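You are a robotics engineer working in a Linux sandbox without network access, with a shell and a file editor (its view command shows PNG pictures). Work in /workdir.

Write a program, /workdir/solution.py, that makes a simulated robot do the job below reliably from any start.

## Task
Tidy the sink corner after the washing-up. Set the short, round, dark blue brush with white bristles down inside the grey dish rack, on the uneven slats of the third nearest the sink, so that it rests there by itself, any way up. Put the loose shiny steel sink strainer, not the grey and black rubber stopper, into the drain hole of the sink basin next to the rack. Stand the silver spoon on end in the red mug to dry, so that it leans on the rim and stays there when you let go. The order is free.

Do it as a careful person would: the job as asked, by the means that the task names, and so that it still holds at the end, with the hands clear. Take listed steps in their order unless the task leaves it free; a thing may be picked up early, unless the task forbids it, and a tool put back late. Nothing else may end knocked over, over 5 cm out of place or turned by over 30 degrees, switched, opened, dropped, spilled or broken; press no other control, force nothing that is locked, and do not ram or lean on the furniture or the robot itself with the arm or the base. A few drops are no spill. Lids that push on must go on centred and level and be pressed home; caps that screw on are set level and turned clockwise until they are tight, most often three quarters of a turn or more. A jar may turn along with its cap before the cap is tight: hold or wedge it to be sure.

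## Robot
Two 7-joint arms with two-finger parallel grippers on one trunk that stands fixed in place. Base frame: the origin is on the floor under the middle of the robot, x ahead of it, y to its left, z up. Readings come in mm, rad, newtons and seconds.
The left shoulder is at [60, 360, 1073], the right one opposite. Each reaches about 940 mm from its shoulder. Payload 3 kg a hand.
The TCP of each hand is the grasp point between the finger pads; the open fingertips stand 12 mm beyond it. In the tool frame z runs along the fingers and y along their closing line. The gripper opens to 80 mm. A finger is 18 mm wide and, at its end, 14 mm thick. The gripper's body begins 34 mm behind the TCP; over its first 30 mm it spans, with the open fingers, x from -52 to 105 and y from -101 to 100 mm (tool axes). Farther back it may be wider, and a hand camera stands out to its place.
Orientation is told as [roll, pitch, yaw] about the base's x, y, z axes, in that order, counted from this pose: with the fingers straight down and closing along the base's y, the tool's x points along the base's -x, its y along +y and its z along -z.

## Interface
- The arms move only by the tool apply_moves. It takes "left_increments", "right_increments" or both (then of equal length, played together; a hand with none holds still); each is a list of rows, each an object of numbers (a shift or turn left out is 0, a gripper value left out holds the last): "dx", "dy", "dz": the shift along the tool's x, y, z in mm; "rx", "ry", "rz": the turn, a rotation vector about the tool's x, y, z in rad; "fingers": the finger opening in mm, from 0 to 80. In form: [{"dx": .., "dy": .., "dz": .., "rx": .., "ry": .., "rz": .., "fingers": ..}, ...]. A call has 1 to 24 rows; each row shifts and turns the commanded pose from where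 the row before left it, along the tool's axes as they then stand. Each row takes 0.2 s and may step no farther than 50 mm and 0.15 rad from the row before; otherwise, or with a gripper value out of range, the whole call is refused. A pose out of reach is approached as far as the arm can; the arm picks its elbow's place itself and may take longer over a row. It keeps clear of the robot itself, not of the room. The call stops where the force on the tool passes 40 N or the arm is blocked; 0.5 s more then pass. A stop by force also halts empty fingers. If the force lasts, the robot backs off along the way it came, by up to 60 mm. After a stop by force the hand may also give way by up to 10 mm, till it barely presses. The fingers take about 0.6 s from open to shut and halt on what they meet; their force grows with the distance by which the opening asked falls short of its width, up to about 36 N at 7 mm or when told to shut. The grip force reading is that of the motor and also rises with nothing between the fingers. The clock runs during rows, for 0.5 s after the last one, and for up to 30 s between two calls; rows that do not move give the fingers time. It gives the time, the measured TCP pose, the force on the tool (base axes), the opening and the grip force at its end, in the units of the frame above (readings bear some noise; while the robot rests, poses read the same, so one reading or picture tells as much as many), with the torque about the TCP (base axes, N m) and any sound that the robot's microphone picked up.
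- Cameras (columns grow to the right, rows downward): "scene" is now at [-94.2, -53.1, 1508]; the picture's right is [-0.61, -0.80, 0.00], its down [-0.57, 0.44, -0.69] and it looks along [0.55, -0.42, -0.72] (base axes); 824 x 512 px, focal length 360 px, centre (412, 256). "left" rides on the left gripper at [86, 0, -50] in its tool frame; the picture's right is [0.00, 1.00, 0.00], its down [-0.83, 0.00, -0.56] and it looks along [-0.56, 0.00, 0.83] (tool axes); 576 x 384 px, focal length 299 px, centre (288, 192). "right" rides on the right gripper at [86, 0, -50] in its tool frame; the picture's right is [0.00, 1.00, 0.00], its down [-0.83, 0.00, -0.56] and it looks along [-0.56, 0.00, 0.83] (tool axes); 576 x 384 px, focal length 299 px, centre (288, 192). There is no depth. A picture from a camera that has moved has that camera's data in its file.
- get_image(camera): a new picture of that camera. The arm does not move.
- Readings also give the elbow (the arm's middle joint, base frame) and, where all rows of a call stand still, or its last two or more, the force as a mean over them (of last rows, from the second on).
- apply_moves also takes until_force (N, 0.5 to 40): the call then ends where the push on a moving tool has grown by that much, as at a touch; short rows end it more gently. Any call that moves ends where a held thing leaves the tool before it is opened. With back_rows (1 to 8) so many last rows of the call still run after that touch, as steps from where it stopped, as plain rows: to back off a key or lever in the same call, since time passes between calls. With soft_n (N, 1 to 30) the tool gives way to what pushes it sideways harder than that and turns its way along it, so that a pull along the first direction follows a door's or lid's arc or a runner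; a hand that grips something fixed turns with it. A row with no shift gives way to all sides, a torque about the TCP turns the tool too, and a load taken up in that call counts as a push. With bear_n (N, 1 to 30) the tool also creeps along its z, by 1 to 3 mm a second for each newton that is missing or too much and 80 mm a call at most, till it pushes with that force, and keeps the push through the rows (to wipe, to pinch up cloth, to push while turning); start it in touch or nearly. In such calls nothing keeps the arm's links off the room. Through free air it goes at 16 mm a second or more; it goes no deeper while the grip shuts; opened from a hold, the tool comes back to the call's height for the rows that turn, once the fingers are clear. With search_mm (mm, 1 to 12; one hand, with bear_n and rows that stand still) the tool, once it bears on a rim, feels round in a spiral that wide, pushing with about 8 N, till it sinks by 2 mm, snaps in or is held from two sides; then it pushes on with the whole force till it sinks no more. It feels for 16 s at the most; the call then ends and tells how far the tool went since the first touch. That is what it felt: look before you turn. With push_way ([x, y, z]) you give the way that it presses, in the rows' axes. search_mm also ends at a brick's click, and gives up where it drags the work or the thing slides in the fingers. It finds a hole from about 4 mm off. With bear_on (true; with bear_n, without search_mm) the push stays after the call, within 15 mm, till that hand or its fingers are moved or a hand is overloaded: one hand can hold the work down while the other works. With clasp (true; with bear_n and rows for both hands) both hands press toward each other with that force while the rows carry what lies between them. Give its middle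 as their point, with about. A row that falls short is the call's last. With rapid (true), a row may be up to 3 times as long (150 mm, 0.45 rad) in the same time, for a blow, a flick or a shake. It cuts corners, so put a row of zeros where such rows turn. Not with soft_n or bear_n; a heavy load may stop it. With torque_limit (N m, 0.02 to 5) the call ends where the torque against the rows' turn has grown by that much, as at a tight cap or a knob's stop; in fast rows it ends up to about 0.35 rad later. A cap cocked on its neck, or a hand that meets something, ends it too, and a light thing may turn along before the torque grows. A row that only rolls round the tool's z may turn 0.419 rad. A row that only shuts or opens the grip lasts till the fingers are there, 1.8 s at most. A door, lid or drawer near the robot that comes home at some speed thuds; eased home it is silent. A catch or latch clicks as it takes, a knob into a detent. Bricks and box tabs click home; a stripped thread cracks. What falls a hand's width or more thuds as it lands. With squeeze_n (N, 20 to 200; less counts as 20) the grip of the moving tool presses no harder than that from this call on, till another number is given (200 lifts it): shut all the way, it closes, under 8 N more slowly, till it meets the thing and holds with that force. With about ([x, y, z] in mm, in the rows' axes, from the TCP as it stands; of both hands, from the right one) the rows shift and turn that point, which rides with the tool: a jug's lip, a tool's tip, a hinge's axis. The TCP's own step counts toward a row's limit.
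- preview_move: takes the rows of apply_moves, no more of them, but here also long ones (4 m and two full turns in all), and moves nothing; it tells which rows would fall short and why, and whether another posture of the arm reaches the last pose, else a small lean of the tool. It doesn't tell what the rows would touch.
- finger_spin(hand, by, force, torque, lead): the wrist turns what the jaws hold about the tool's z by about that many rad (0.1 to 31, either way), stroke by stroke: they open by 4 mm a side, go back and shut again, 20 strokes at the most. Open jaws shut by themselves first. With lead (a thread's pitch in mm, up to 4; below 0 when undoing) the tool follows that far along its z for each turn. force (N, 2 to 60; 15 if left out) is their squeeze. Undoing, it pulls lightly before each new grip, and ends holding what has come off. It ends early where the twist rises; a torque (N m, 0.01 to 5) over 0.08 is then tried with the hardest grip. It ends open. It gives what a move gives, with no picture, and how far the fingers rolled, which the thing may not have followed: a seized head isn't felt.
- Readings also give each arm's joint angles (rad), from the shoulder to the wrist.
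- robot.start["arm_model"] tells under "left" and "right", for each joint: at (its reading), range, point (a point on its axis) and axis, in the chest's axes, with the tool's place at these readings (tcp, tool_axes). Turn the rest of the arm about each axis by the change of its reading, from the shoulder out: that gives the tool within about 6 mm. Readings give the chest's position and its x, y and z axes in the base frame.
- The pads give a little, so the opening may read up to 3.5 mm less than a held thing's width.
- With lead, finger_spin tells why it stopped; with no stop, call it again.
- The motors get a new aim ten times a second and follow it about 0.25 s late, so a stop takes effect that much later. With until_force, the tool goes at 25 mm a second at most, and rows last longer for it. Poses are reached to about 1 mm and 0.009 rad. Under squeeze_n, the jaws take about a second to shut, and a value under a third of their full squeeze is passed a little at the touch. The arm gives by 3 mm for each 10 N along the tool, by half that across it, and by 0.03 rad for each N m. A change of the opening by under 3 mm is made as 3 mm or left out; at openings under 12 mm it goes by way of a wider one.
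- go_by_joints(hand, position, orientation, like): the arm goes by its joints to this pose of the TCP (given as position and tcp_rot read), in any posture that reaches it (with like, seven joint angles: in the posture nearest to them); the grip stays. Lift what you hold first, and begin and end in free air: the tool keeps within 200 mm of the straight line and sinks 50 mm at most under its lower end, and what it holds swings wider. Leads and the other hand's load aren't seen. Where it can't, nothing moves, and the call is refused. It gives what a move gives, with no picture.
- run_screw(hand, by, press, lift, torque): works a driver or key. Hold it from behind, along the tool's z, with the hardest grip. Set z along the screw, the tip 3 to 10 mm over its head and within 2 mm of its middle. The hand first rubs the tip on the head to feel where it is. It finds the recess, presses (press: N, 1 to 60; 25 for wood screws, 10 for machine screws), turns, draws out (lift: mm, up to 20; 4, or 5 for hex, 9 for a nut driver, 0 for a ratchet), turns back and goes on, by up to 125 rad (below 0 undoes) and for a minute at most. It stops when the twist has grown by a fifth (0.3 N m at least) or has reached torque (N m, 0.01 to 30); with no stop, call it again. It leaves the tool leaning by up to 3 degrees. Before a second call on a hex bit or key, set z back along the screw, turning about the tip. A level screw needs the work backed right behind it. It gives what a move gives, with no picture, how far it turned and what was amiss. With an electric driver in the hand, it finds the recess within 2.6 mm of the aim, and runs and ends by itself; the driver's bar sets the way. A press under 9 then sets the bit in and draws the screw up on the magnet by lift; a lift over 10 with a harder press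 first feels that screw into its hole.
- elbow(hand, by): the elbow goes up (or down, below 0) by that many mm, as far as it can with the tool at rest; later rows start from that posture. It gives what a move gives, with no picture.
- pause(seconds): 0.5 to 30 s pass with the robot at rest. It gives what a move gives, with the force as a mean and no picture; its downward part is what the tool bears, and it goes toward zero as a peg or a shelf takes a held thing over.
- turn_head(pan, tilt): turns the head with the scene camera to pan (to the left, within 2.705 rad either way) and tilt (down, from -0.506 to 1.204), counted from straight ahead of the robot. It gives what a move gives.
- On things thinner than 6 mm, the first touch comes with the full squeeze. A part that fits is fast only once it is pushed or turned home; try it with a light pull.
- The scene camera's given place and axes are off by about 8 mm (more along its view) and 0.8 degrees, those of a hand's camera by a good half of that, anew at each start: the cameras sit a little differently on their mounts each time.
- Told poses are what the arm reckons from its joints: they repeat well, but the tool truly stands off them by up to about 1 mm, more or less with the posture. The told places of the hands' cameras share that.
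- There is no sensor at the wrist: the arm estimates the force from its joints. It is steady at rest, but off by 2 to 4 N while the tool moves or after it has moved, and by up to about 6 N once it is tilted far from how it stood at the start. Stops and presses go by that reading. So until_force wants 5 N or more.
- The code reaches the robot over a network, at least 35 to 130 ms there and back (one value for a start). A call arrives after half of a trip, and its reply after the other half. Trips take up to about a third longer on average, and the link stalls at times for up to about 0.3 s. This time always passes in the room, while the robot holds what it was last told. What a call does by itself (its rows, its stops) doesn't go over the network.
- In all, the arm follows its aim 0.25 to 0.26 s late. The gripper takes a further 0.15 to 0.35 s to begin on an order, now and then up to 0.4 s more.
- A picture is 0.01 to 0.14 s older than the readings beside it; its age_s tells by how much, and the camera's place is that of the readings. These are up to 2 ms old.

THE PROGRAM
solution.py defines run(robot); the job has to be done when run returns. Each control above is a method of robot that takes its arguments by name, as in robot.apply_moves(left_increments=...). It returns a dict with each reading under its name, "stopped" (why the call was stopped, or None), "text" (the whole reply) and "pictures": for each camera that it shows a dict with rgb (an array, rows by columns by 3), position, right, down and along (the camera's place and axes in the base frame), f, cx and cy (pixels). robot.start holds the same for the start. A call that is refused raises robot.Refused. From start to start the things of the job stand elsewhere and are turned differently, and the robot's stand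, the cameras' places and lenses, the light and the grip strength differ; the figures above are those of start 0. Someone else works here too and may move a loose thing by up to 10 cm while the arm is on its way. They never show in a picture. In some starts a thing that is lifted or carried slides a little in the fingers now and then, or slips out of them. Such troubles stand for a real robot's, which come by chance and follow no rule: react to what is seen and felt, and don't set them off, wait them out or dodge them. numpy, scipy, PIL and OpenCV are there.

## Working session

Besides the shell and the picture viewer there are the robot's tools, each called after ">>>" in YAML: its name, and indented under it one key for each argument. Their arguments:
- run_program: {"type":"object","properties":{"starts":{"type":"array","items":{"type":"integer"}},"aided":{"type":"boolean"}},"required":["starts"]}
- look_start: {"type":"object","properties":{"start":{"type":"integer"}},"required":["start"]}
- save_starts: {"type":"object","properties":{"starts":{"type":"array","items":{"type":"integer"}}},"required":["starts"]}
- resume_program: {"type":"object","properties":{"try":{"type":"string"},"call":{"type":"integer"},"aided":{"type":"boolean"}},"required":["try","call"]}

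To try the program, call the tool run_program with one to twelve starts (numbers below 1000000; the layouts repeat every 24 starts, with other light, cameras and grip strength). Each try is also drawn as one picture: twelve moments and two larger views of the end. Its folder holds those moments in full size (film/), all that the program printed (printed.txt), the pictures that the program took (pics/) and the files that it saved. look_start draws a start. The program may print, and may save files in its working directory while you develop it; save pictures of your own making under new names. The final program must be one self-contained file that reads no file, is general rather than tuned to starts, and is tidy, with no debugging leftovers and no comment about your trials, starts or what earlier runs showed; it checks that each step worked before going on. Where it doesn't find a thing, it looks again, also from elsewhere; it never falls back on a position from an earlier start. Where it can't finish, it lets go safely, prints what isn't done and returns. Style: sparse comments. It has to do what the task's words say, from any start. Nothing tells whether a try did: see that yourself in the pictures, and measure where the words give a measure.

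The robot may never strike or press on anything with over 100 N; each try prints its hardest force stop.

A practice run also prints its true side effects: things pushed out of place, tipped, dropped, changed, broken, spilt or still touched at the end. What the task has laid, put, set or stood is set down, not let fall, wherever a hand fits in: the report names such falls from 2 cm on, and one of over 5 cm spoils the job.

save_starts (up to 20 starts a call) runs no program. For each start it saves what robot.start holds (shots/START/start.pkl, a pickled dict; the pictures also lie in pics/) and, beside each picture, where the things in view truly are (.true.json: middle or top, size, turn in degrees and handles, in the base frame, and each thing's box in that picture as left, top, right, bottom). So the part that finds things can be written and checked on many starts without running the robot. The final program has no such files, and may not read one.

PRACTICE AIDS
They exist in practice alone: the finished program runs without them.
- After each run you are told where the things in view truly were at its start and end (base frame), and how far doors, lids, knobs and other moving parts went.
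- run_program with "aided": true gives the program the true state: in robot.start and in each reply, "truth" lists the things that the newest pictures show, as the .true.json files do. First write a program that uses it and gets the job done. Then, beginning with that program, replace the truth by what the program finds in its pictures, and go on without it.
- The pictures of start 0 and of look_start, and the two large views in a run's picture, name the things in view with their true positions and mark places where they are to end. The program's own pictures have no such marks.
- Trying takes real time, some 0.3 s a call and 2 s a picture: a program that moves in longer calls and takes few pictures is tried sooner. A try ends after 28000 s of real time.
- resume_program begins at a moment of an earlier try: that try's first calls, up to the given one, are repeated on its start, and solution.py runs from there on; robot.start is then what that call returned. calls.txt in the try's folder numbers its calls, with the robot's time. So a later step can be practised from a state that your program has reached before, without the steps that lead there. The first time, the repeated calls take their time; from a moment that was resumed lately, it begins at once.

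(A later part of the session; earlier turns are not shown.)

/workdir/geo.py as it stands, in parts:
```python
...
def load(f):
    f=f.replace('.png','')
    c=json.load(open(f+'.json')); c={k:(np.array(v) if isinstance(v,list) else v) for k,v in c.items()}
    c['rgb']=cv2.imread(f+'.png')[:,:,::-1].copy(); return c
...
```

>>> run_program:
  starts: [1,2,3,5,6,9,14,23]
  aided: true

```text
start 1: the program ran to its end; ended at 200 s after 156 calls; force stops 0; side effects: none; picture: runs/015_start1/film.png
truly, at the start (base frame, mm): palm brush middle [767.0, -451.0, 958.0], turned -6.0 degrees; dish rack top [619.0, -136.0, 941.0], turned -90.0 degrees; basket strainer middle [771.0, -545.0, 951.0], turned -89.0 degrees; basket drain hole top [509.0, -499.0, 728.0], turned -90.0 degrees; spoon middle [293.0, 5.0, 919.0], turned 10.0 degrees; pull-down spray head middle [586.0, -519.0, 1147.0], slid to -0.0 (shut 0.0, open 75.0); dish rack middle [639.0, -35.0, 979.0], turned -90.0 degrees; mug middle [340.0, -142.0, 957.0], turned 114.0 degrees; tap spout middle [691.0, -621.0, 1252.0], turned to -45.1 degrees (shut -45.0, open 48.0); rack cutlery cup middle [812.0, -158.0, 969.0], turned -90.0 degrees; tea towel middle [431.0, 275.0, 913.0], its own corners [[305.0, 365.0, 911.0], [303.0, 359.0, 913.0], [313.0, 360.0, 914.0], [314.0, 363.0, 916.0]], 26% lying open
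truly, at the end (base frame, mm): palm brush middle [613.0, -133.0, 970.0], turned 0.0 degrees; dish rack top [619.0, -136.0, 941.0], turned -90.0 degrees; basket strainer middle [509.0, -499.0, 735.0], turned -141.0 degrees; basket drain hole top [509.0, -499.0, 728.0], turned -90.0 degrees; spoon middle [362.0, -180.0, 993.0], turned 124.0 degrees; pull-down spray head middle [586.0, -519.0, 1147.0], slid to -0.0 (shut 0.0, open 75.0); tap spout middle [691.0, -621.0, 1252.0], turned to -45.1 degrees (shut -45.0, open 48.0)
truly, parts that move: pull-down spray head slides from 0 (shut) to 75 (open) mm: -0 at the start, -0 to -0 on the way, -0 at the end; tap spout turns from -45 (shut) to 48 (open) degrees: -45.1 at the start, -45.1 to -45.1 on the way, -45.1 at the end; brush soap button slides from 0 (shut) to 6 (open) mm: -0 at the start, -0 to -0 on the way, -0 at the end; tap lever turns from 0 (shut) to 42 (open) degrees: -0 at the start, -0 to -0 on the way, -0 at the end; tap heat knob turns from 0 (shut) to 90 (open) degrees: -0 at the start, -0 to -0 on the way, -0 at the end; spray button slides from 0 (shut) to 2 (open) mm: -0 at the start, -0 to -0 on the way, -0 at the end; left sink cupboard door turns from 0 (shut) to 108 (open) degrees: 0 at the start, 0 to 0 on the way, 0 at the end; pan cupboard door turns from 0 (shut) to 108 (open) degrees: 0 at the start, 0 to 0 on the way, 0 at the end
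result [104. 366. 970.] 90
SLID lifted basket strainer [19.1 -0.5 17.8] [ 7.   0.9 31.9] 23.0 14.5 97.2
result [  0.   0. 735.] 0
SLID over spoon [-27.3  -0.3  24. ] [-24.6   0.9  27.7] 0.0 8.9 171.8
again [-161.5  340.1  957. ] [-161.5  340.1  957. ]
result [-147.  319.  993.] 55

start 2: the program ran to its end; ended at 288 s after 219 calls; force stops 0; side effects: dessert spoon is still touched; picture: runs/015_start2/film.png
truly, at the start (base frame, mm): palm brush middle [817.0, -152.0, 958.0], turned -6.0 degrees; dish rack top [669.0, 164.0, 941.0], turned -90.0 degrees; basket strainer middle [821.0, -245.0, 951.0], turned -89.0 degrees; basket drain hole top [559.0, -199.0, 728.0], turned -90.0 degrees; spoon middle [369.0, 368.0, 919.0], turned -160.0 degrees; pull-down spray head middle [636.0, -219.0, 1147.0], slid to -0.0 (shut 0.0, open 75.0); dish rack middle [689.0, 264.0, 979.0], turned -90.0 degrees; mug middle [350.0, 107.0, 957.0], turned 72.0 degrees; rack cutlery cup middle [862.0, 142.0, 969.0], turned -90.0 degrees; disposer stopper middle [792.0, -26.0, 930.0], turned -90.0 degrees
truly, at the end (base frame, mm): palm brush middle [650.0, 159.0, 971.0], turned -167.0 degrees; basket strainer middle [559.0, -200.0, 735.0], turned 1.0 degrees; basket drain hole top [559.0, -199.0, 728.0], turned -90.0 degrees; spoon middle [251.0, 594.0, 1180.0], turned -165.0 degrees; red mug top [344.0, 89.0, 917.0], turned 72.0 degrees; tea towel middle [481.0, 575.0, 913.0], its own corners [[355.0, 665.0, 911.0], [353.0, 659.0, 913.0], [363.0, 660.0, 914.0], [364.0, 663.0, 916.0]], 26% lying open
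truly, parts that move: pull-down spray head slides from 0 (shut) to 75 (open) mm: -0 at the start, -0 to -0 on the way, -0 at the end; tap spout turns from -45 (shut) to 48 (open) degrees: -45.1 at the start, -45.1 to -45.1 on the way, -45.1 at the end; tap lever turns from 0 (shut) to 42 (open) degrees: -0 at the start, -0 to -0 on the way, -0 at the end; brush soap button slides from 0 (shut) to 6 (open) mm: -0 at the start, -0 to -0 on the way, -0 at the end; tap heat knob turns from 0 (shut) to 90 (open) degrees: -0 at the start, -0 to -0 on the way, -0 at the end; spray button slides from 0 (shut) to 2 (open) mm: -0 at the start, -0 to -0 on the way, -0 at the end; left sink cupboard door turns from 0 (shut) to 108 (open) degrees: 0 at the start, 0 to 0 on the way, 0 at the end; pan cupboard door turns from 0 (shut) to 108 (open) degrees: 0 at the start, 0 to 0 on the way, 0 at the end
touch [-1.5  0.5  3. ]
SLID over palm brush [-9.5  0.2  5.8] [-8.5 -0.7  8.5] 1.0 57.0 70.7
again [-214.7  288.4  957. ] [-214.7  288.4  957. ]
result [ 91. 358. 971.] 90
result [  0.   1. 755.] 20
result [  0.  -1. 735.] 0
TROUBLE spoon stopped in row 4 (left hand): the held thing left the tool; the commanded pose is now the measured one 233.2
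SLID low spoon [28.7 -1.1 19.9] [31.  -4.6 15.3] 0.0 1.9 277.3
TROUBLE spoon lost 1.9 277.3
{'palm brush': (array([ 91., 358., 971.]), 90), 'basket strainer': (array([  0.,  -1., 735.]), 0), 'spoon': (array([-175.,  302., 1061.]), 99)}

start 3: the program ran to its end; ended at 245 s after 189 calls; force stops 0; side effects: none; picture: runs/015_start3/film.png
truly, at the start (base frame, mm): palm brush middle [767.0, -552.0, 958.0], turned -6.0 degrees; dish rack top [619.0, -236.0, 941.0], turned -90.0 degrees; basket strainer middle [771.0, -645.0, 951.0], turned -89.0 degrees; basket drain hole top [508.0, -599.0, 728.0], turned -90.0 degrees; spoon middle [337.0, -28.0, 919.0], turned -174.0 degrees; pull-down spray head middle [586.0, -619.0, 1147.0], slid to -0.0 (shut 0.0, open 75.0); dish rack middle [639.0, -136.0, 979.0], turned -90.0 degrees; tea towel middle [431.0, 175.0, 913.0], its own corners [[305.0, 265.0, 911.0], [303.0, 259.0, 913.0], [313.0, 260.0, 914.0], [314.0, 263.0, 916.0]], 26% lying open; tap spout middle [691.0, -721.0, 1252.0], turned to -45.1 degrees (shut -45.0, open 48.0); mug middle [249.0, -244.0, 957.0], turned 84.0 degrees
truly, at the end (base frame, mm): palm brush middle [607.0, -231.0, 971.0], turned -4.0 degrees; dish rack top [619.0, -236.0, 941.0], turned -90.0 degrees; basket strainer middle [507.0, -599.0, 735.0], turned -90.0 degrees; basket drain hole top [508.0, -599.0, 728.0], turned -90.0 degrees; spoon middle [227.0, -245.0, 992.0], turned -40.0 degrees; pull-down spray head middle [586.0, -619.0, 1147.0], slid to -0.0 (shut 0.0, open 75.0); mug middle [249.0, -244.0, 957.0], turned 84.0 degrees; tap spout middle [691.0, -721.0, 1252.0], turned to -45.1 degrees (shut -45.0, open 48.0)
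truly, parts that move: pull-down spray head slides from 0 (shut) to 75 (open) mm: -0 at the start, -0 to -0 on the way, -0 at the end; tap spout turns from -45 (shut) to 48 (open) degrees: -45.1 at the start, -45.1 to -45.1 on the way, -45.1 at the end; brush soap button slides from 0 (shut) to 6 (open) mm: -0 at the start, -0 to -0 on the way, -0 at the end; tap lever turns from 0 (shut) to 42 (open) degrees: -0 at the start, -0 to -0 on the way, -0 at the end; tap heat knob turns from 0 (shut) to 90 (open) degrees: -0 at the start, -0 to -0 on the way, -0 at the end; spray button slides from 0 (shut) to 2 (open) mm: -0 at the start, -0 to -0 on the way, -0 at the end; left sink cupboard door turns from 0 (shut) to 108 (open) degrees: 0 at the start, 0 to 0 on the way, 0 at the end; pan cupboard door turns from 0 (shut) to 108 (open) degrees: 0 at the start, 0 to 0 on the way, 0 at the end
SLID over palm brush [-10.   -0.5   4.3] [-9.8 -0.   7.7] 2.0 56.9 55.9
again [-260.9  336.6  957. ] [-260.9  336.6  957. ]
result [ 99. 368. 971.] 90
result [ -1.   0. 755.] 21
result [ -1.   0. 735.] 0
down True [ 1.4  0.8 -2.8]
result [-281.  354.  992.] 54

start 5: the program ran to its end; ended at 224 s after 179 calls; force stops 0; side effects: none; picture: runs/015_start5/film.png
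truly, at the start (base frame, mm): palm brush middle [867.0, -301.0, 958.0], turned -6.0 degrees; dish rack top [719.0, 14.0, 941.0], turned -90.0 degrees; basket strainer middle [871.0, -395.0, 951.0], turned -89.0 degrees; basket drain hole top [609.0, -349.0, 728.0], turned -90.0 degrees; spoon middle [400.0, 268.0, 919.0], turned -168.0 degrees; pull-down spray head middle [686.0, -369.0, 1147.0], slid to -0.0 (shut 0.0, open 75.0); spray button middle [690.0, -385.0, 1134.0], slid to -0.0 (shut 0.0, open 2.0); dish rack middle [739.0, 115.0, 979.0], turned -90.0 degrees; tap spout middle [791.0, -471.0, 1252.0], turned to -45.1 degrees (shut -45.0, open 48.0); mug middle [386.0, 45.0, 957.0], turned 66.0 degrees; rack cutlery cup middle [912.0, -8.0, 969.0], turned -90.0 degrees; tea towel middle [531.0, 425.0, 913.0], its own corners [[405.0, 515.0, 911.0], [403.0, 509.0, 913.0], [413.0, 510.0, 914.0], [414.0, 513.0, 916.0]], 26% lying open; tap lever middle [799.0, -621.0, 990.0], turned to -0.0 degrees (shut 0.0, open 42.0); brush soap button middle [872.0, -254.0, 957.0], slid to -0.0 (shut 0.0, open 6.0); disposer stopper middle [842.0, -176.0, 930.0], turned -90.0 degrees
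truly, at the end (base frame, mm): palm brush middle [706.0, 17.0, 971.0], turned 1.0 degrees; dish rack top [719.0, 14.0, 941.0], turned -90.0 degrees; basket strainer middle [608.0, -350.0, 735.0], turned -34.0 degrees; basket drain hole top [609.0, -349.0, 728.0], turned -90.0 degrees; spoon middle [405.0, 40.0, 993.0], turned -155.0 degrees; tea towel middle [531.0, 425.0, 913.0], its own corners [[405.0, 515.0, 911.0], [403.0, 509.0, 913.0], [413.0, 510.0, 914.0], [414.0, 513.0, 916.0]], 26% lying open
truly, parts that move: pull-down spray head slides from 0 (shut) to 75 (open) mm: -0 at the start, -0 to -0 on the way, -0 at the end; spray button slides from 0 (shut) to 2 (open) mm: -0 at the start, -0 to -0 on the way, -0 at the end; tap spout turns from -45 (shut) to 48 (open) degrees: -45.1 at the start, -45.1 to -45.1 on the way, -45.1 at the end; tap lever turns from 0 (shut) to 42 (open) degrees: -0 at the start, -0 to -0 on the way, -0 at the end; brush soap button slides from 0 (shut) to 6 (open) mm: -0 at the start, -0 to -0 on the way, -0 at the end; tap heat knob turns from 0 (shut) to 90 (open) degrees: -0 at the start, -0 to -0 on the way, -0 at the end; left sink cupboard door turns from 0 (shut) to 108 (open) degrees: 0 at the start, 0 to 0 on the way, 0 at the end; pan cupboard door turns from 0 (shut) to 108 (open) degrees: 0 at the start, 0 to 0 on the way, 0 at the end
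result [ 97. 366. 971.] 90
result [  1.   0. 755.] 21
result [ -1.  -1. 735.] 0
down False [-2.2 -1.  -6.3]
result [-204.  389.  993.] 55

start 6: the program ran to its end; ended at 240 s after 181 calls; force stops 0; side effects: none; picture: runs/015_start6/film.png
truly, at the start (base frame, mm): palm brush middle [767.0, -452.0, 958.0], turned -6.0 degrees; dish rack top [619.0, -136.0, 941.0], turned -90.0 degrees; basket strainer middle [771.0, -545.0, 951.0], turned -89.0 degrees; basket drain hole top [508.0, -499.0, 728.0], turned -90.0 degrees; spoon middle [273.0, 51.0, 919.0], turned -103.0 degrees; pull-down spray head middle [586.0, -519.0, 1147.0], slid to -0.0 (shut 0.0, open 75.0); spray button middle [590.0, -535.0, 1134.0], slid to -0.0 (shut 0.0, open 2.0); dish rack middle [639.0, -36.0, 979.0], turned -90.0 degrees; tap spout middle [691.0, -621.0, 1252.0], turned to -45.1 degrees (shut -45.0, open 48.0); rack cutlery cup middle [812.0, -158.0, 969.0], turned -90.0 degrees; mug middle [339.0, -123.0, 957.0], turned -23.0 degrees; tea towel middle [431.0, 275.0, 913.0], its own corners [[305.0, 365.0, 911.0], [303.0, 359.0, 913.0], [313.0, 360.0, 914.0], [314.0, 363.0, 916.0]], 26% lying open; brush soap button middle [772.0, -404.0, 957.0], slid to -0.0 (shut 0.0, open 6.0)
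truly, at the end (base frame, mm): palm brush middle [589.0, -136.0, 971.0], turned 3.0 degrees; dish rack top [619.0, -136.0, 941.0], turned -90.0 degrees; basket strainer middle [509.0, -500.0, 735.0], turned -47.0 degrees; basket drain hole top [508.0, -499.0, 728.0], turned -90.0 degrees; spoon middle [297.0, -112.0, 993.0], turned -10.0 degrees; pull-down spray head middle [586.0, -519.0, 1147.0], slid to -0.0 (shut 0.0, open 75.0); tap spout middle [691.0, -621.0, 1252.0], turned to -45.1 degrees (shut -45.0, open 48.0)
truly, parts that move: pull-down spray head slides from 0 (shut) to 75 (open) mm: -0 at the start, -0 to -0 on the way, -0 at the end; spray button slides from 0 (shut) to 2 (open) mm: -0 at the start, -0 to -0 on the way, -0 at the end; tap spout turns from -45 (shut) to 48 (open) degrees: -45.1 at the start, -45.1 to -45.1 on the way, -45.1 at the end; brush soap button slides from 0 (shut) to 6 (open) mm: -0 at the start, -0 to -0 on the way, -0 at the end; tap lever turns from 0 (shut) to 42 (open) degrees: -0 at the start, -0 to -0 on the way, -0 at the end; tap heat knob turns from 0 (shut) to 90 (open) degrees: -0 at the start, -0 to -0 on the way, -0 at the end; left sink cupboard door turns from 0 (shut) to 108 (open) degrees: 0 at the start, 0 to 0 on the way, 0 at the end; pan cupboard door turns from 0 (shut) to 108 (open) degrees: 0 at the start, 0 to 0 on the way, 0 at the end
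result [ 81. 363. 971.] 90
result [  0.   0. 755.] 22
result [  1.  -1. 735.] 0
down False [ 3.1 -0.4 -6.9]
result [-211.  387.  993.] 55

start 9: the program ran to its end; ended at 290 s after 210 calls; force stops 0; side effects: none; picture: runs/015_start9/film.png
truly, at the start (base frame, mm): palm brush middle [817.0, -352.0, 958.0], turned -6.0 degrees; dish rack top [669.0, -36.0, 941.0], turned -90.0 degrees; basket strainer middle [821.0, -445.0, 951.0], turned -89.0 degrees; basket drain hole top [559.0, -399.0, 728.0], turned -90.0 degrees; spoon middle [340.0, 171.0, 919.0], turned -6.0 degrees; pull-down spray head middle [636.0, -419.0, 1147.0], slid to -0.0 (shut 0.0, open 75.0); dish rack middle [689.0, 64.0, 979.0], turned -90.0 degrees; rack cutlery cup middle [862.0, -58.0, 969.0], turned -90.0 degrees; tap spout middle [741.0, -521.0, 1252.0], turned to -45.1 degrees (shut -45.0, open 48.0); disposer stopper middle [792.0, -226.0, 930.0], turned -90.0 degrees; mug middle [320.0, -49.0, 957.0], turned -144.0 degrees
truly, at the end (base frame, mm): palm brush middle [648.0, -34.0, 970.0], turned -1.0 degrees; basket strainer middle [560.0, -398.0, 735.0], turned -28.0 degrees; basket drain hole top [559.0, -399.0, 728.0], turned -90.0 degrees; spoon middle [354.0, -24.0, 993.0], turned -155.0 degrees; pull-down spray head middle [636.0, -419.0, 1147.0], slid to -0.0 (shut 0.0, open 75.0); tea towel middle [481.0, 375.0, 913.0], its own corners [[355.0, 465.0, 911.0], [353.0, 459.0, 913.0], [363.0, 460.0, 914.0], [364.0, 463.0, 916.0]], 26% lying open
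truly, parts that move: pull-down spray head slides from 0 (shut) to 75 (open) mm: -0 at the start, -0 to -0 on the way, -0 at the end; tap spout turns from -45 (shut) to 48 (open) degrees: -45.1 at the start, -45.1 to -45.1 on the way, -45.1 at the end; brush soap button slides from 0 (shut) to 6 (open) mm: -0 at the start, -0 to -0 on the way, -0 at the end; tap lever turns from 0 (shut) to 42 (open) degrees: -0 at the start, -0 to -0 on the way, -0 at the end; tap heat knob turns from 0 (shut) to 90 (open) degrees: -0 at the start, -0 to -0 on the way, -0 at the end; spray button slides from 0 (shut) to 2 (open) mm: -0 at the start, -0 to -0 on the way, -0 at the end; left sink cupboard door turns from 0 (shut) to 108 (open) degrees: 0 at the start, 0 to 0 on the way, 0 at the end; pan cupboard door turns from 0 (shut) to 108 (open) degrees: 0 at the start, 0 to 0 on the way, 0 at the end
result [ 89. 365. 970.] 90
result [  1.   0. 756.] 20
result [  1.   1. 735.] 0
MOVED near spoon [-219.  570.  919.] [-186.  609.  919.] 3.0 14 212.4
TROUBLE spoon moved 216.6
down False [-2.4 -1.4 -6.8]
result [-205.  375.  993.] 55

start 14: the program crashed; ended at 113 s after 92 calls; force stops 0; side effects: strainer was dropped, not set down; basket strainer was let fall 5 cm into its place; picture: runs/015_start14/film.png
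truly, at the start (base frame, mm): palm brush middle [917.0, -351.0, 958.0], turned -6.0 degrees; dish rack top [769.0, -36.0, 941.0], turned -90.0 degrees; basket strainer middle [921.0, -445.0, 951.0], turned -89.0 degrees; basket drain hole top [659.0, -399.0, 728.0], turned -90.0 degrees; spoon middle [418.0, 243.0, 919.0], turned -93.0 degrees; mug middle [436.0, -52.0, 957.0], turned -87.0 degrees; pull-down spray head middle [736.0, -419.0, 1147.0], slid to -0.0 (shut 0.0, open 75.0); spray button middle [740.0, -435.0, 1134.0], slid to -0.0 (shut 0.0, open 2.0); tap spout middle [841.0, -521.0, 1252.0], turned to -45.1 degrees (shut -45.0, open 48.0)
truly, at the end (base frame, mm): palm brush middle [759.0, -37.0, 971.0], turned 3.0 degrees; dish rack top [769.0, -36.0, 941.0], turned -90.0 degrees; basket strainer middle [573.0, -415.0, 789.0], turned -43.0 degrees; basket drain hole top [659.0, -399.0, 728.0], turned -90.0 degrees; spoon middle [418.0, 243.0, 919.0], turned -93.0 degrees; pull-down spray head middle [736.0, -419.0, 1147.0], slid to -0.0 (shut 0.0, open 75.0); ribbed drip mat middle [881.0, -602.0, 923.0], turned -90.0 degrees; disposer stopper middle [892.0, -226.0, 930.0], turned -90.0 degrees; mug middle [436.0, -52.0, 957.0], turned -87.0 degrees
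truly, parts that move: pull-down spray head slides from 0 (shut) to 75 (open) mm: -0 at the start, -0 to -0 on the way, -0 at the end; spray button slides from 0 (shut) to 2 (open) mm: -0 at the start, -0 to -0 on the way, -0 at the end; tap spout turns from -45 (shut) to 48 (open) degrees: -45.1 at the start, -45.1 to -45.1 on the way, -45.1 at the end; brush soap button slides from 0 (shut) to 6 (open) mm: -0 at the start, -0 to -0 on the way, -0 at the end; tap lever turns from 0 (shut) to 42 (open) degrees: -0 at the start, -0 to -0 on the way, -0 at the end; tap heat knob turns from 0 (shut) to 90 (open) degrees: -0 at the start, -0 to -0 on the way, -0 at the end
result [100. 362. 971.] 90
pick basket strainer right [  76.  -127.3    0.1   -0.1] 1.9 60.4
SLID lifted basket strainer [-25.9   0.5  11.2] [-22.9  -1.8  33.2] 44.0 14.0 99.3
SLID over basket strainer [-22.9  -1.8  33.2] [-21.6  -0.2  35. ] 6.0 14.0 104.3
again [-224.   365.5  957. ] [-224.   365.5  957. ]
TROUBLE strainer stopped (right hand): the held thing left the tool; the commanded pose is now the measured one 106.4
{'palm brush': (array([100., 362., 971.]), 90), 'basket strainer': (array([-86., -14., 793.]), 162), 'spoon': (array([-241.,  642.,  919.]), 0)}
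Traceback (most recent call last):
  File "<string>", line 133, in run
  File "<string>", line 100, in strainer
  File "<string>", line 66, in pick
AttributeError: 'NoneType' object has no attribute 'arm'

start 23: the program ran to its end; ended at 242 s after 194 calls; force stops 0; side effects: dessert spoon is still touched; picture: runs/015_start23/film.png
truly, at the start (base frame, mm): palm brush middle [817.0, -152.0, 958.0], turned -6.0 degrees; dish rack top [669.0, 164.0, 941.0], turned -90.0 degrees; basket strainer middle [821.0, -245.0, 951.0], turned -89.0 degrees; basket drain hole top [559.0, -199.0, 728.0], turned -90.0 degrees; spoon middle [343.0, 261.0, 919.0], turned 178.0 degrees; pull-down spray head middle [636.0, -219.0, 1147.0], slid to -0.0 (shut 0.0, open 75.0); spray button middle [640.0, -235.0, 1134.0], slid to -0.0 (shut 0.0, open 2.0); tap spout middle [741.0, -321.0, 1252.0], turned to -45.1 degrees (shut -45.0, open 48.0); mug middle [376.0, 94.0, 957.0], turned 168.0 degrees; dish rack middle [689.0, 264.0, 979.0], turned -90.0 degrees; brush soap button middle [822.0, -104.0, 957.0], slid to -0.0 (shut 0.0, open 6.0); tap lever middle [749.0, -471.0, 990.0], turned to -0.0 degrees (shut 0.0, open 42.0); tap heat knob middle [802.0, -466.0, 991.0], turned to -0.0 degrees (shut 0.0, open 90.0); ribbed drip mat middle [781.0, -402.0, 923.0], turned -90.0 degrees; disposer stopper middle [792.0, -26.0, 930.0], turned -90.0 degrees; rack cutlery cup middle [862.0, 142.0, 969.0], turned -90.0 degrees
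truly, at the end (base frame, mm): palm brush middle [658.0, 161.0, 971.0], turned 5.0 degrees; dish rack top [669.0, 164.0, 941.0], turned -90.0 degrees; basket strainer middle [558.0, -199.0, 735.0], turned 17.0 degrees; basket drain hole top [559.0, -199.0, 728.0], turned -90.0 degrees; spoon middle [258.0, 600.0, 1182.0], turned 175.0 degrees; red mug top [394.0, 90.0, 917.0], turned 168.0 degrees; tea towel middle [481.0, 575.0, 913.0], its own corners [[355.0, 665.0, 911.0], [353.0, 659.0, 913.0], [363.0, 660.0, 914.0], [364.0, 663.0, 916.0]], 26% lying open
truly, parts that move: pull-down spray head slides from 0 (shut) to 75 (open) mm: -0 at the start, -0 to -0 on the way, -0 at the end; spray button slides from 0 (shut) to 2 (open) mm: -0 at the start, -0 to -0 on the way, -0 at the end; tap spout turns from -45 (shut) to 48 (open) degrees: -45.1 at the start, -45.1 to -45.1 on the way, -45.1 at the end; brush soap button slides from 0 (shut) to 6 (open) mm: -0 at the start, -0 to -0 on the way, -0 at the end; tap lever turns from 0 (shut) to 42 (open) degrees: -0 at the start, -0 to -0 on the way, -0 at the end; tap heat knob turns from 0 (shut) to 90 (open) degrees: -0 at the start, -0 to -0 on the way, -0 at the end; left sink cupboard door turns from 0 (shut) to 108 (open) degrees: 0 at the start, 0 to 0 on the way, 0 at the end; pan cupboard door turns from 0 (shut) to 108 (open) degrees: 0 at the start, 0 to 0 on the way, 0 at the end
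result [ 99. 360. 971.] 90
result [  1.   0. 755.] 21
result [ -1.   0. 735.] 0
MOVED near spoon [-216.  460.  919.] [-193.  514.  919.] 174.0 1 197.0
TROUBLE spoon moved 199.9
SLID lifted spoon [27.9  0.8 18.8] [27.1  4.7 19.1] 0.0 2.0 230.4
TROUBLE spoon lost 2.0 230.4
{'palm brush': (array([ 99., 360., 971.]), 90), 'basket strainer': (array([ -1.,   0., 735.]), 0), 'spoon': (array([-187.,  530., 1028.]), 88)}
```

```bash
cd /workdir && cat > lg.py <<'EOF'
import pickle,numpy as np,cv2,sys
def log(run): return pickle.load(open(f'/workdir/runs/{run}/log.pkl','rb'))
def tile(items,cols=4,scale=.75,out='/tmp/a.png'):
    ims=[]
    for im,txt,flip in items:
        im=np.ascontiguousarray(im[::-1,::-1,::-1] if flip else im[:,:,::-1]); im=cv2.resize(im,(int(576*scale),int(384*scale)),interpolation=cv2.INTER_AREA)
        cv2.putText(im,txt,(4,14),0,.45,(0,255,0),1); ims.append(im)
    while len(ims)%cols: ims.append(ims[0]*0)
    cv2.imwrite(out,np.vstack([np.hstack(ims[i:i+cols]) for i in range(0,len(ims),cols)]))
def pick(run,*words):
    return [(np.asarray(e['pic']['rgb']),f"{run[4:]} {i} {e['tag']} w{e['state'].get(e['cam']+'_gripper_width','')}",e['cam']!='scene') for i,e in enumerate(log(run)['log']) if any(w in e['tag'] for w in words)]
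EOF
python3 - <<'EOF'
import sys; sys.path.insert(0,'/workdir')
from lg import *
it=pick('015_start2','grip spoon','lifted spoon','over spoon','low spoon')+pick('015_start23','grip spoon','lifted spoon')+pick('015_start9','near spoon')+pick('015_start1','grip basket','lifted basket')+pick('015_start14','near basket','grip basket','lifted basket','over basket','lost')
tile(it)
for r in ('015_start2','015_start23'):
    for e in log(r)['log']:
        if 'spoon' in e['tag'] and 'spoon' in e['truth']: t=e['truth']['spoon']; print(r,e['tag'],t['centre'],t['yaw'],t['tilt'],e['state']['left_position'],e['state']['left_tcp_rot'],e['state']['left_gripper_width'])
EOF
```

```text
015_start2 find spoon [369.0, 368.0, 919.0] -160.0 0 [394.0, 341.9, 1072.2] [0.04, 0.55, -0.655] 79.9
015_start2 find spoon [369.0, 368.0, 919.0] -160.0 0 [437.2, 364.5, 1062.7] [-0.443, 0.201, -1.95] 79.9
015_start2 outer spoon [369.0, 368.0, 919.0] -160.0 0 [401.1, 379.3, 1036.0] [-0.012, 0.433, 0.344] 23.7
015_start2 near spoon [369.0, 368.0, 919.0] -160.0 0 [401.3, 380.3, 976.1] [-0.014, 0.433, 0.344] 23.7
015_start2 grip spoon [369.0, 368.0, 919.0] -160.0 0 [401.2, 380.4, 926.1] [-0.005, 0.433, 0.347] 8.9
015_start2 find spoon [371.0, 372.0, 919.0] -161.0 17 [396.1, 386.8, 1068.9] [-0.035, 0.52, 0.461] 79.5
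015_start2 find spoon [371.0, 372.0, 919.0] -161.0 17 [418.6, 451.1, 1050.7] [0.663, 0.524, 2.445] 79.5
015_start2 outer spoon [371.0, 372.0, 919.0] -161.0 17 [403.3, 382.8, 1037.1] [-0.009, 0.417, 0.33] 24.4
015_start2 near spoon [371.0, 372.0, 919.0] -161.0 17 [403.4, 384.0, 974.8] [-0.009, 0.419, 0.33] 24.4
015_start2 grip spoon [371.0, 372.0, 919.0] -161.0 16 [403.2, 382.9, 925.0] [-0.009, 0.41, 0.321] 8.9
015_start2 lifted spoon [372.0, 372.0, 1030.0] -160.0 16 [403.7, 383.6, 1036.2] [-0.009, 0.413, 0.331] 8.9
015_start2 over spoon [387.0, 108.0, 1130.0] -149.0 72 [392.6, 111.3, 1164.3] [0.017, -0.777, 0.422] 8.5
015_start2 low spoon [384.0, 103.0, 1061.0] -139.0 99 [392.6, 111.6, 1093.7] [0.019, -0.777, 0.421] 1.9
015_start2 done spoon [387.0, 113.0, 1217.0] -76.0 88 [380.7, 146.0, 1212.0] [-0.002, 0.595, 1.642] 1.9
015_start2 done spoon [315.0, 57.0, 1191.0] -113.0 108 [326.5, 87.2, 1204.6] [-0.256, 0.009, 0.953] 1.9
015_start23 find spoon [343.0, 261.0, 919.0] 178.0 0 [378.1, 258.1, 1071.7] [-0.014, 0.534, -0.124] 80.1
015_start23 find spoon [343.0, 261.0, 919.0] 178.0 0 [406.0, 216.7, 1057.4] [0.53, 0.276, 1.112] 80.1
015_start23 outer spoon [343.0, 261.0, 919.0] 178.0 0 [378.8, 259.4, 1035.8] [0.004, 0.555, -0.035] 24.4
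015_start23 near spoon [366.0, 315.0, 919.0] 174.0 1 [379.3, 259.6, 976.3] [0.0, 0.555, -0.035] 24.4
015_start23 find spoon [371.0, 327.0, 919.0] 178.0 14 [399.0, 319.0, 1071.6] [-0.019, 0.529, 0.041] 80.1
015_start23 find spoon [371.0, 327.0, 919.0] 178.0 14 [431.4, 283.4, 1059.6] [0.478, 0.202, 1.414] 80.1
015_start23 outer spoon [371.0, 327.0, 919.0] 178.0 14 [404.2, 325.7, 1035.4] [-0.004, 0.387, -0.039] 24.1
015_start23 near spoon [371.0, 327.0, 919.0] 178.0 14 [403.9, 326.0, 976.1] [-0.009, 0.394, -0.038] 24.1
015_start23 grip spoon [371.0, 328.0, 919.0] 176.0 14 [403.9, 326.0, 925.9] [-0.003, 0.386, -0.037] 8.7
015_start23 lifted spoon [372.0, 331.0, 1028.0] 168.0 88 [404.2, 325.1, 1035.3] [0.0, 0.393, -0.037] 2.0
015_start23 done spoon [368.0, 333.0, 1177.0] -160.0 87 [399.1, 345.7, 1180.7] [0.011, 0.51, 0.522] 2.0
015_start23 done spoon [431.0, 392.0, 1155.0] -107.0 99 [440.5, 420.4, 1140.5] [0.571, 0.981, 1.719] 2.0
```

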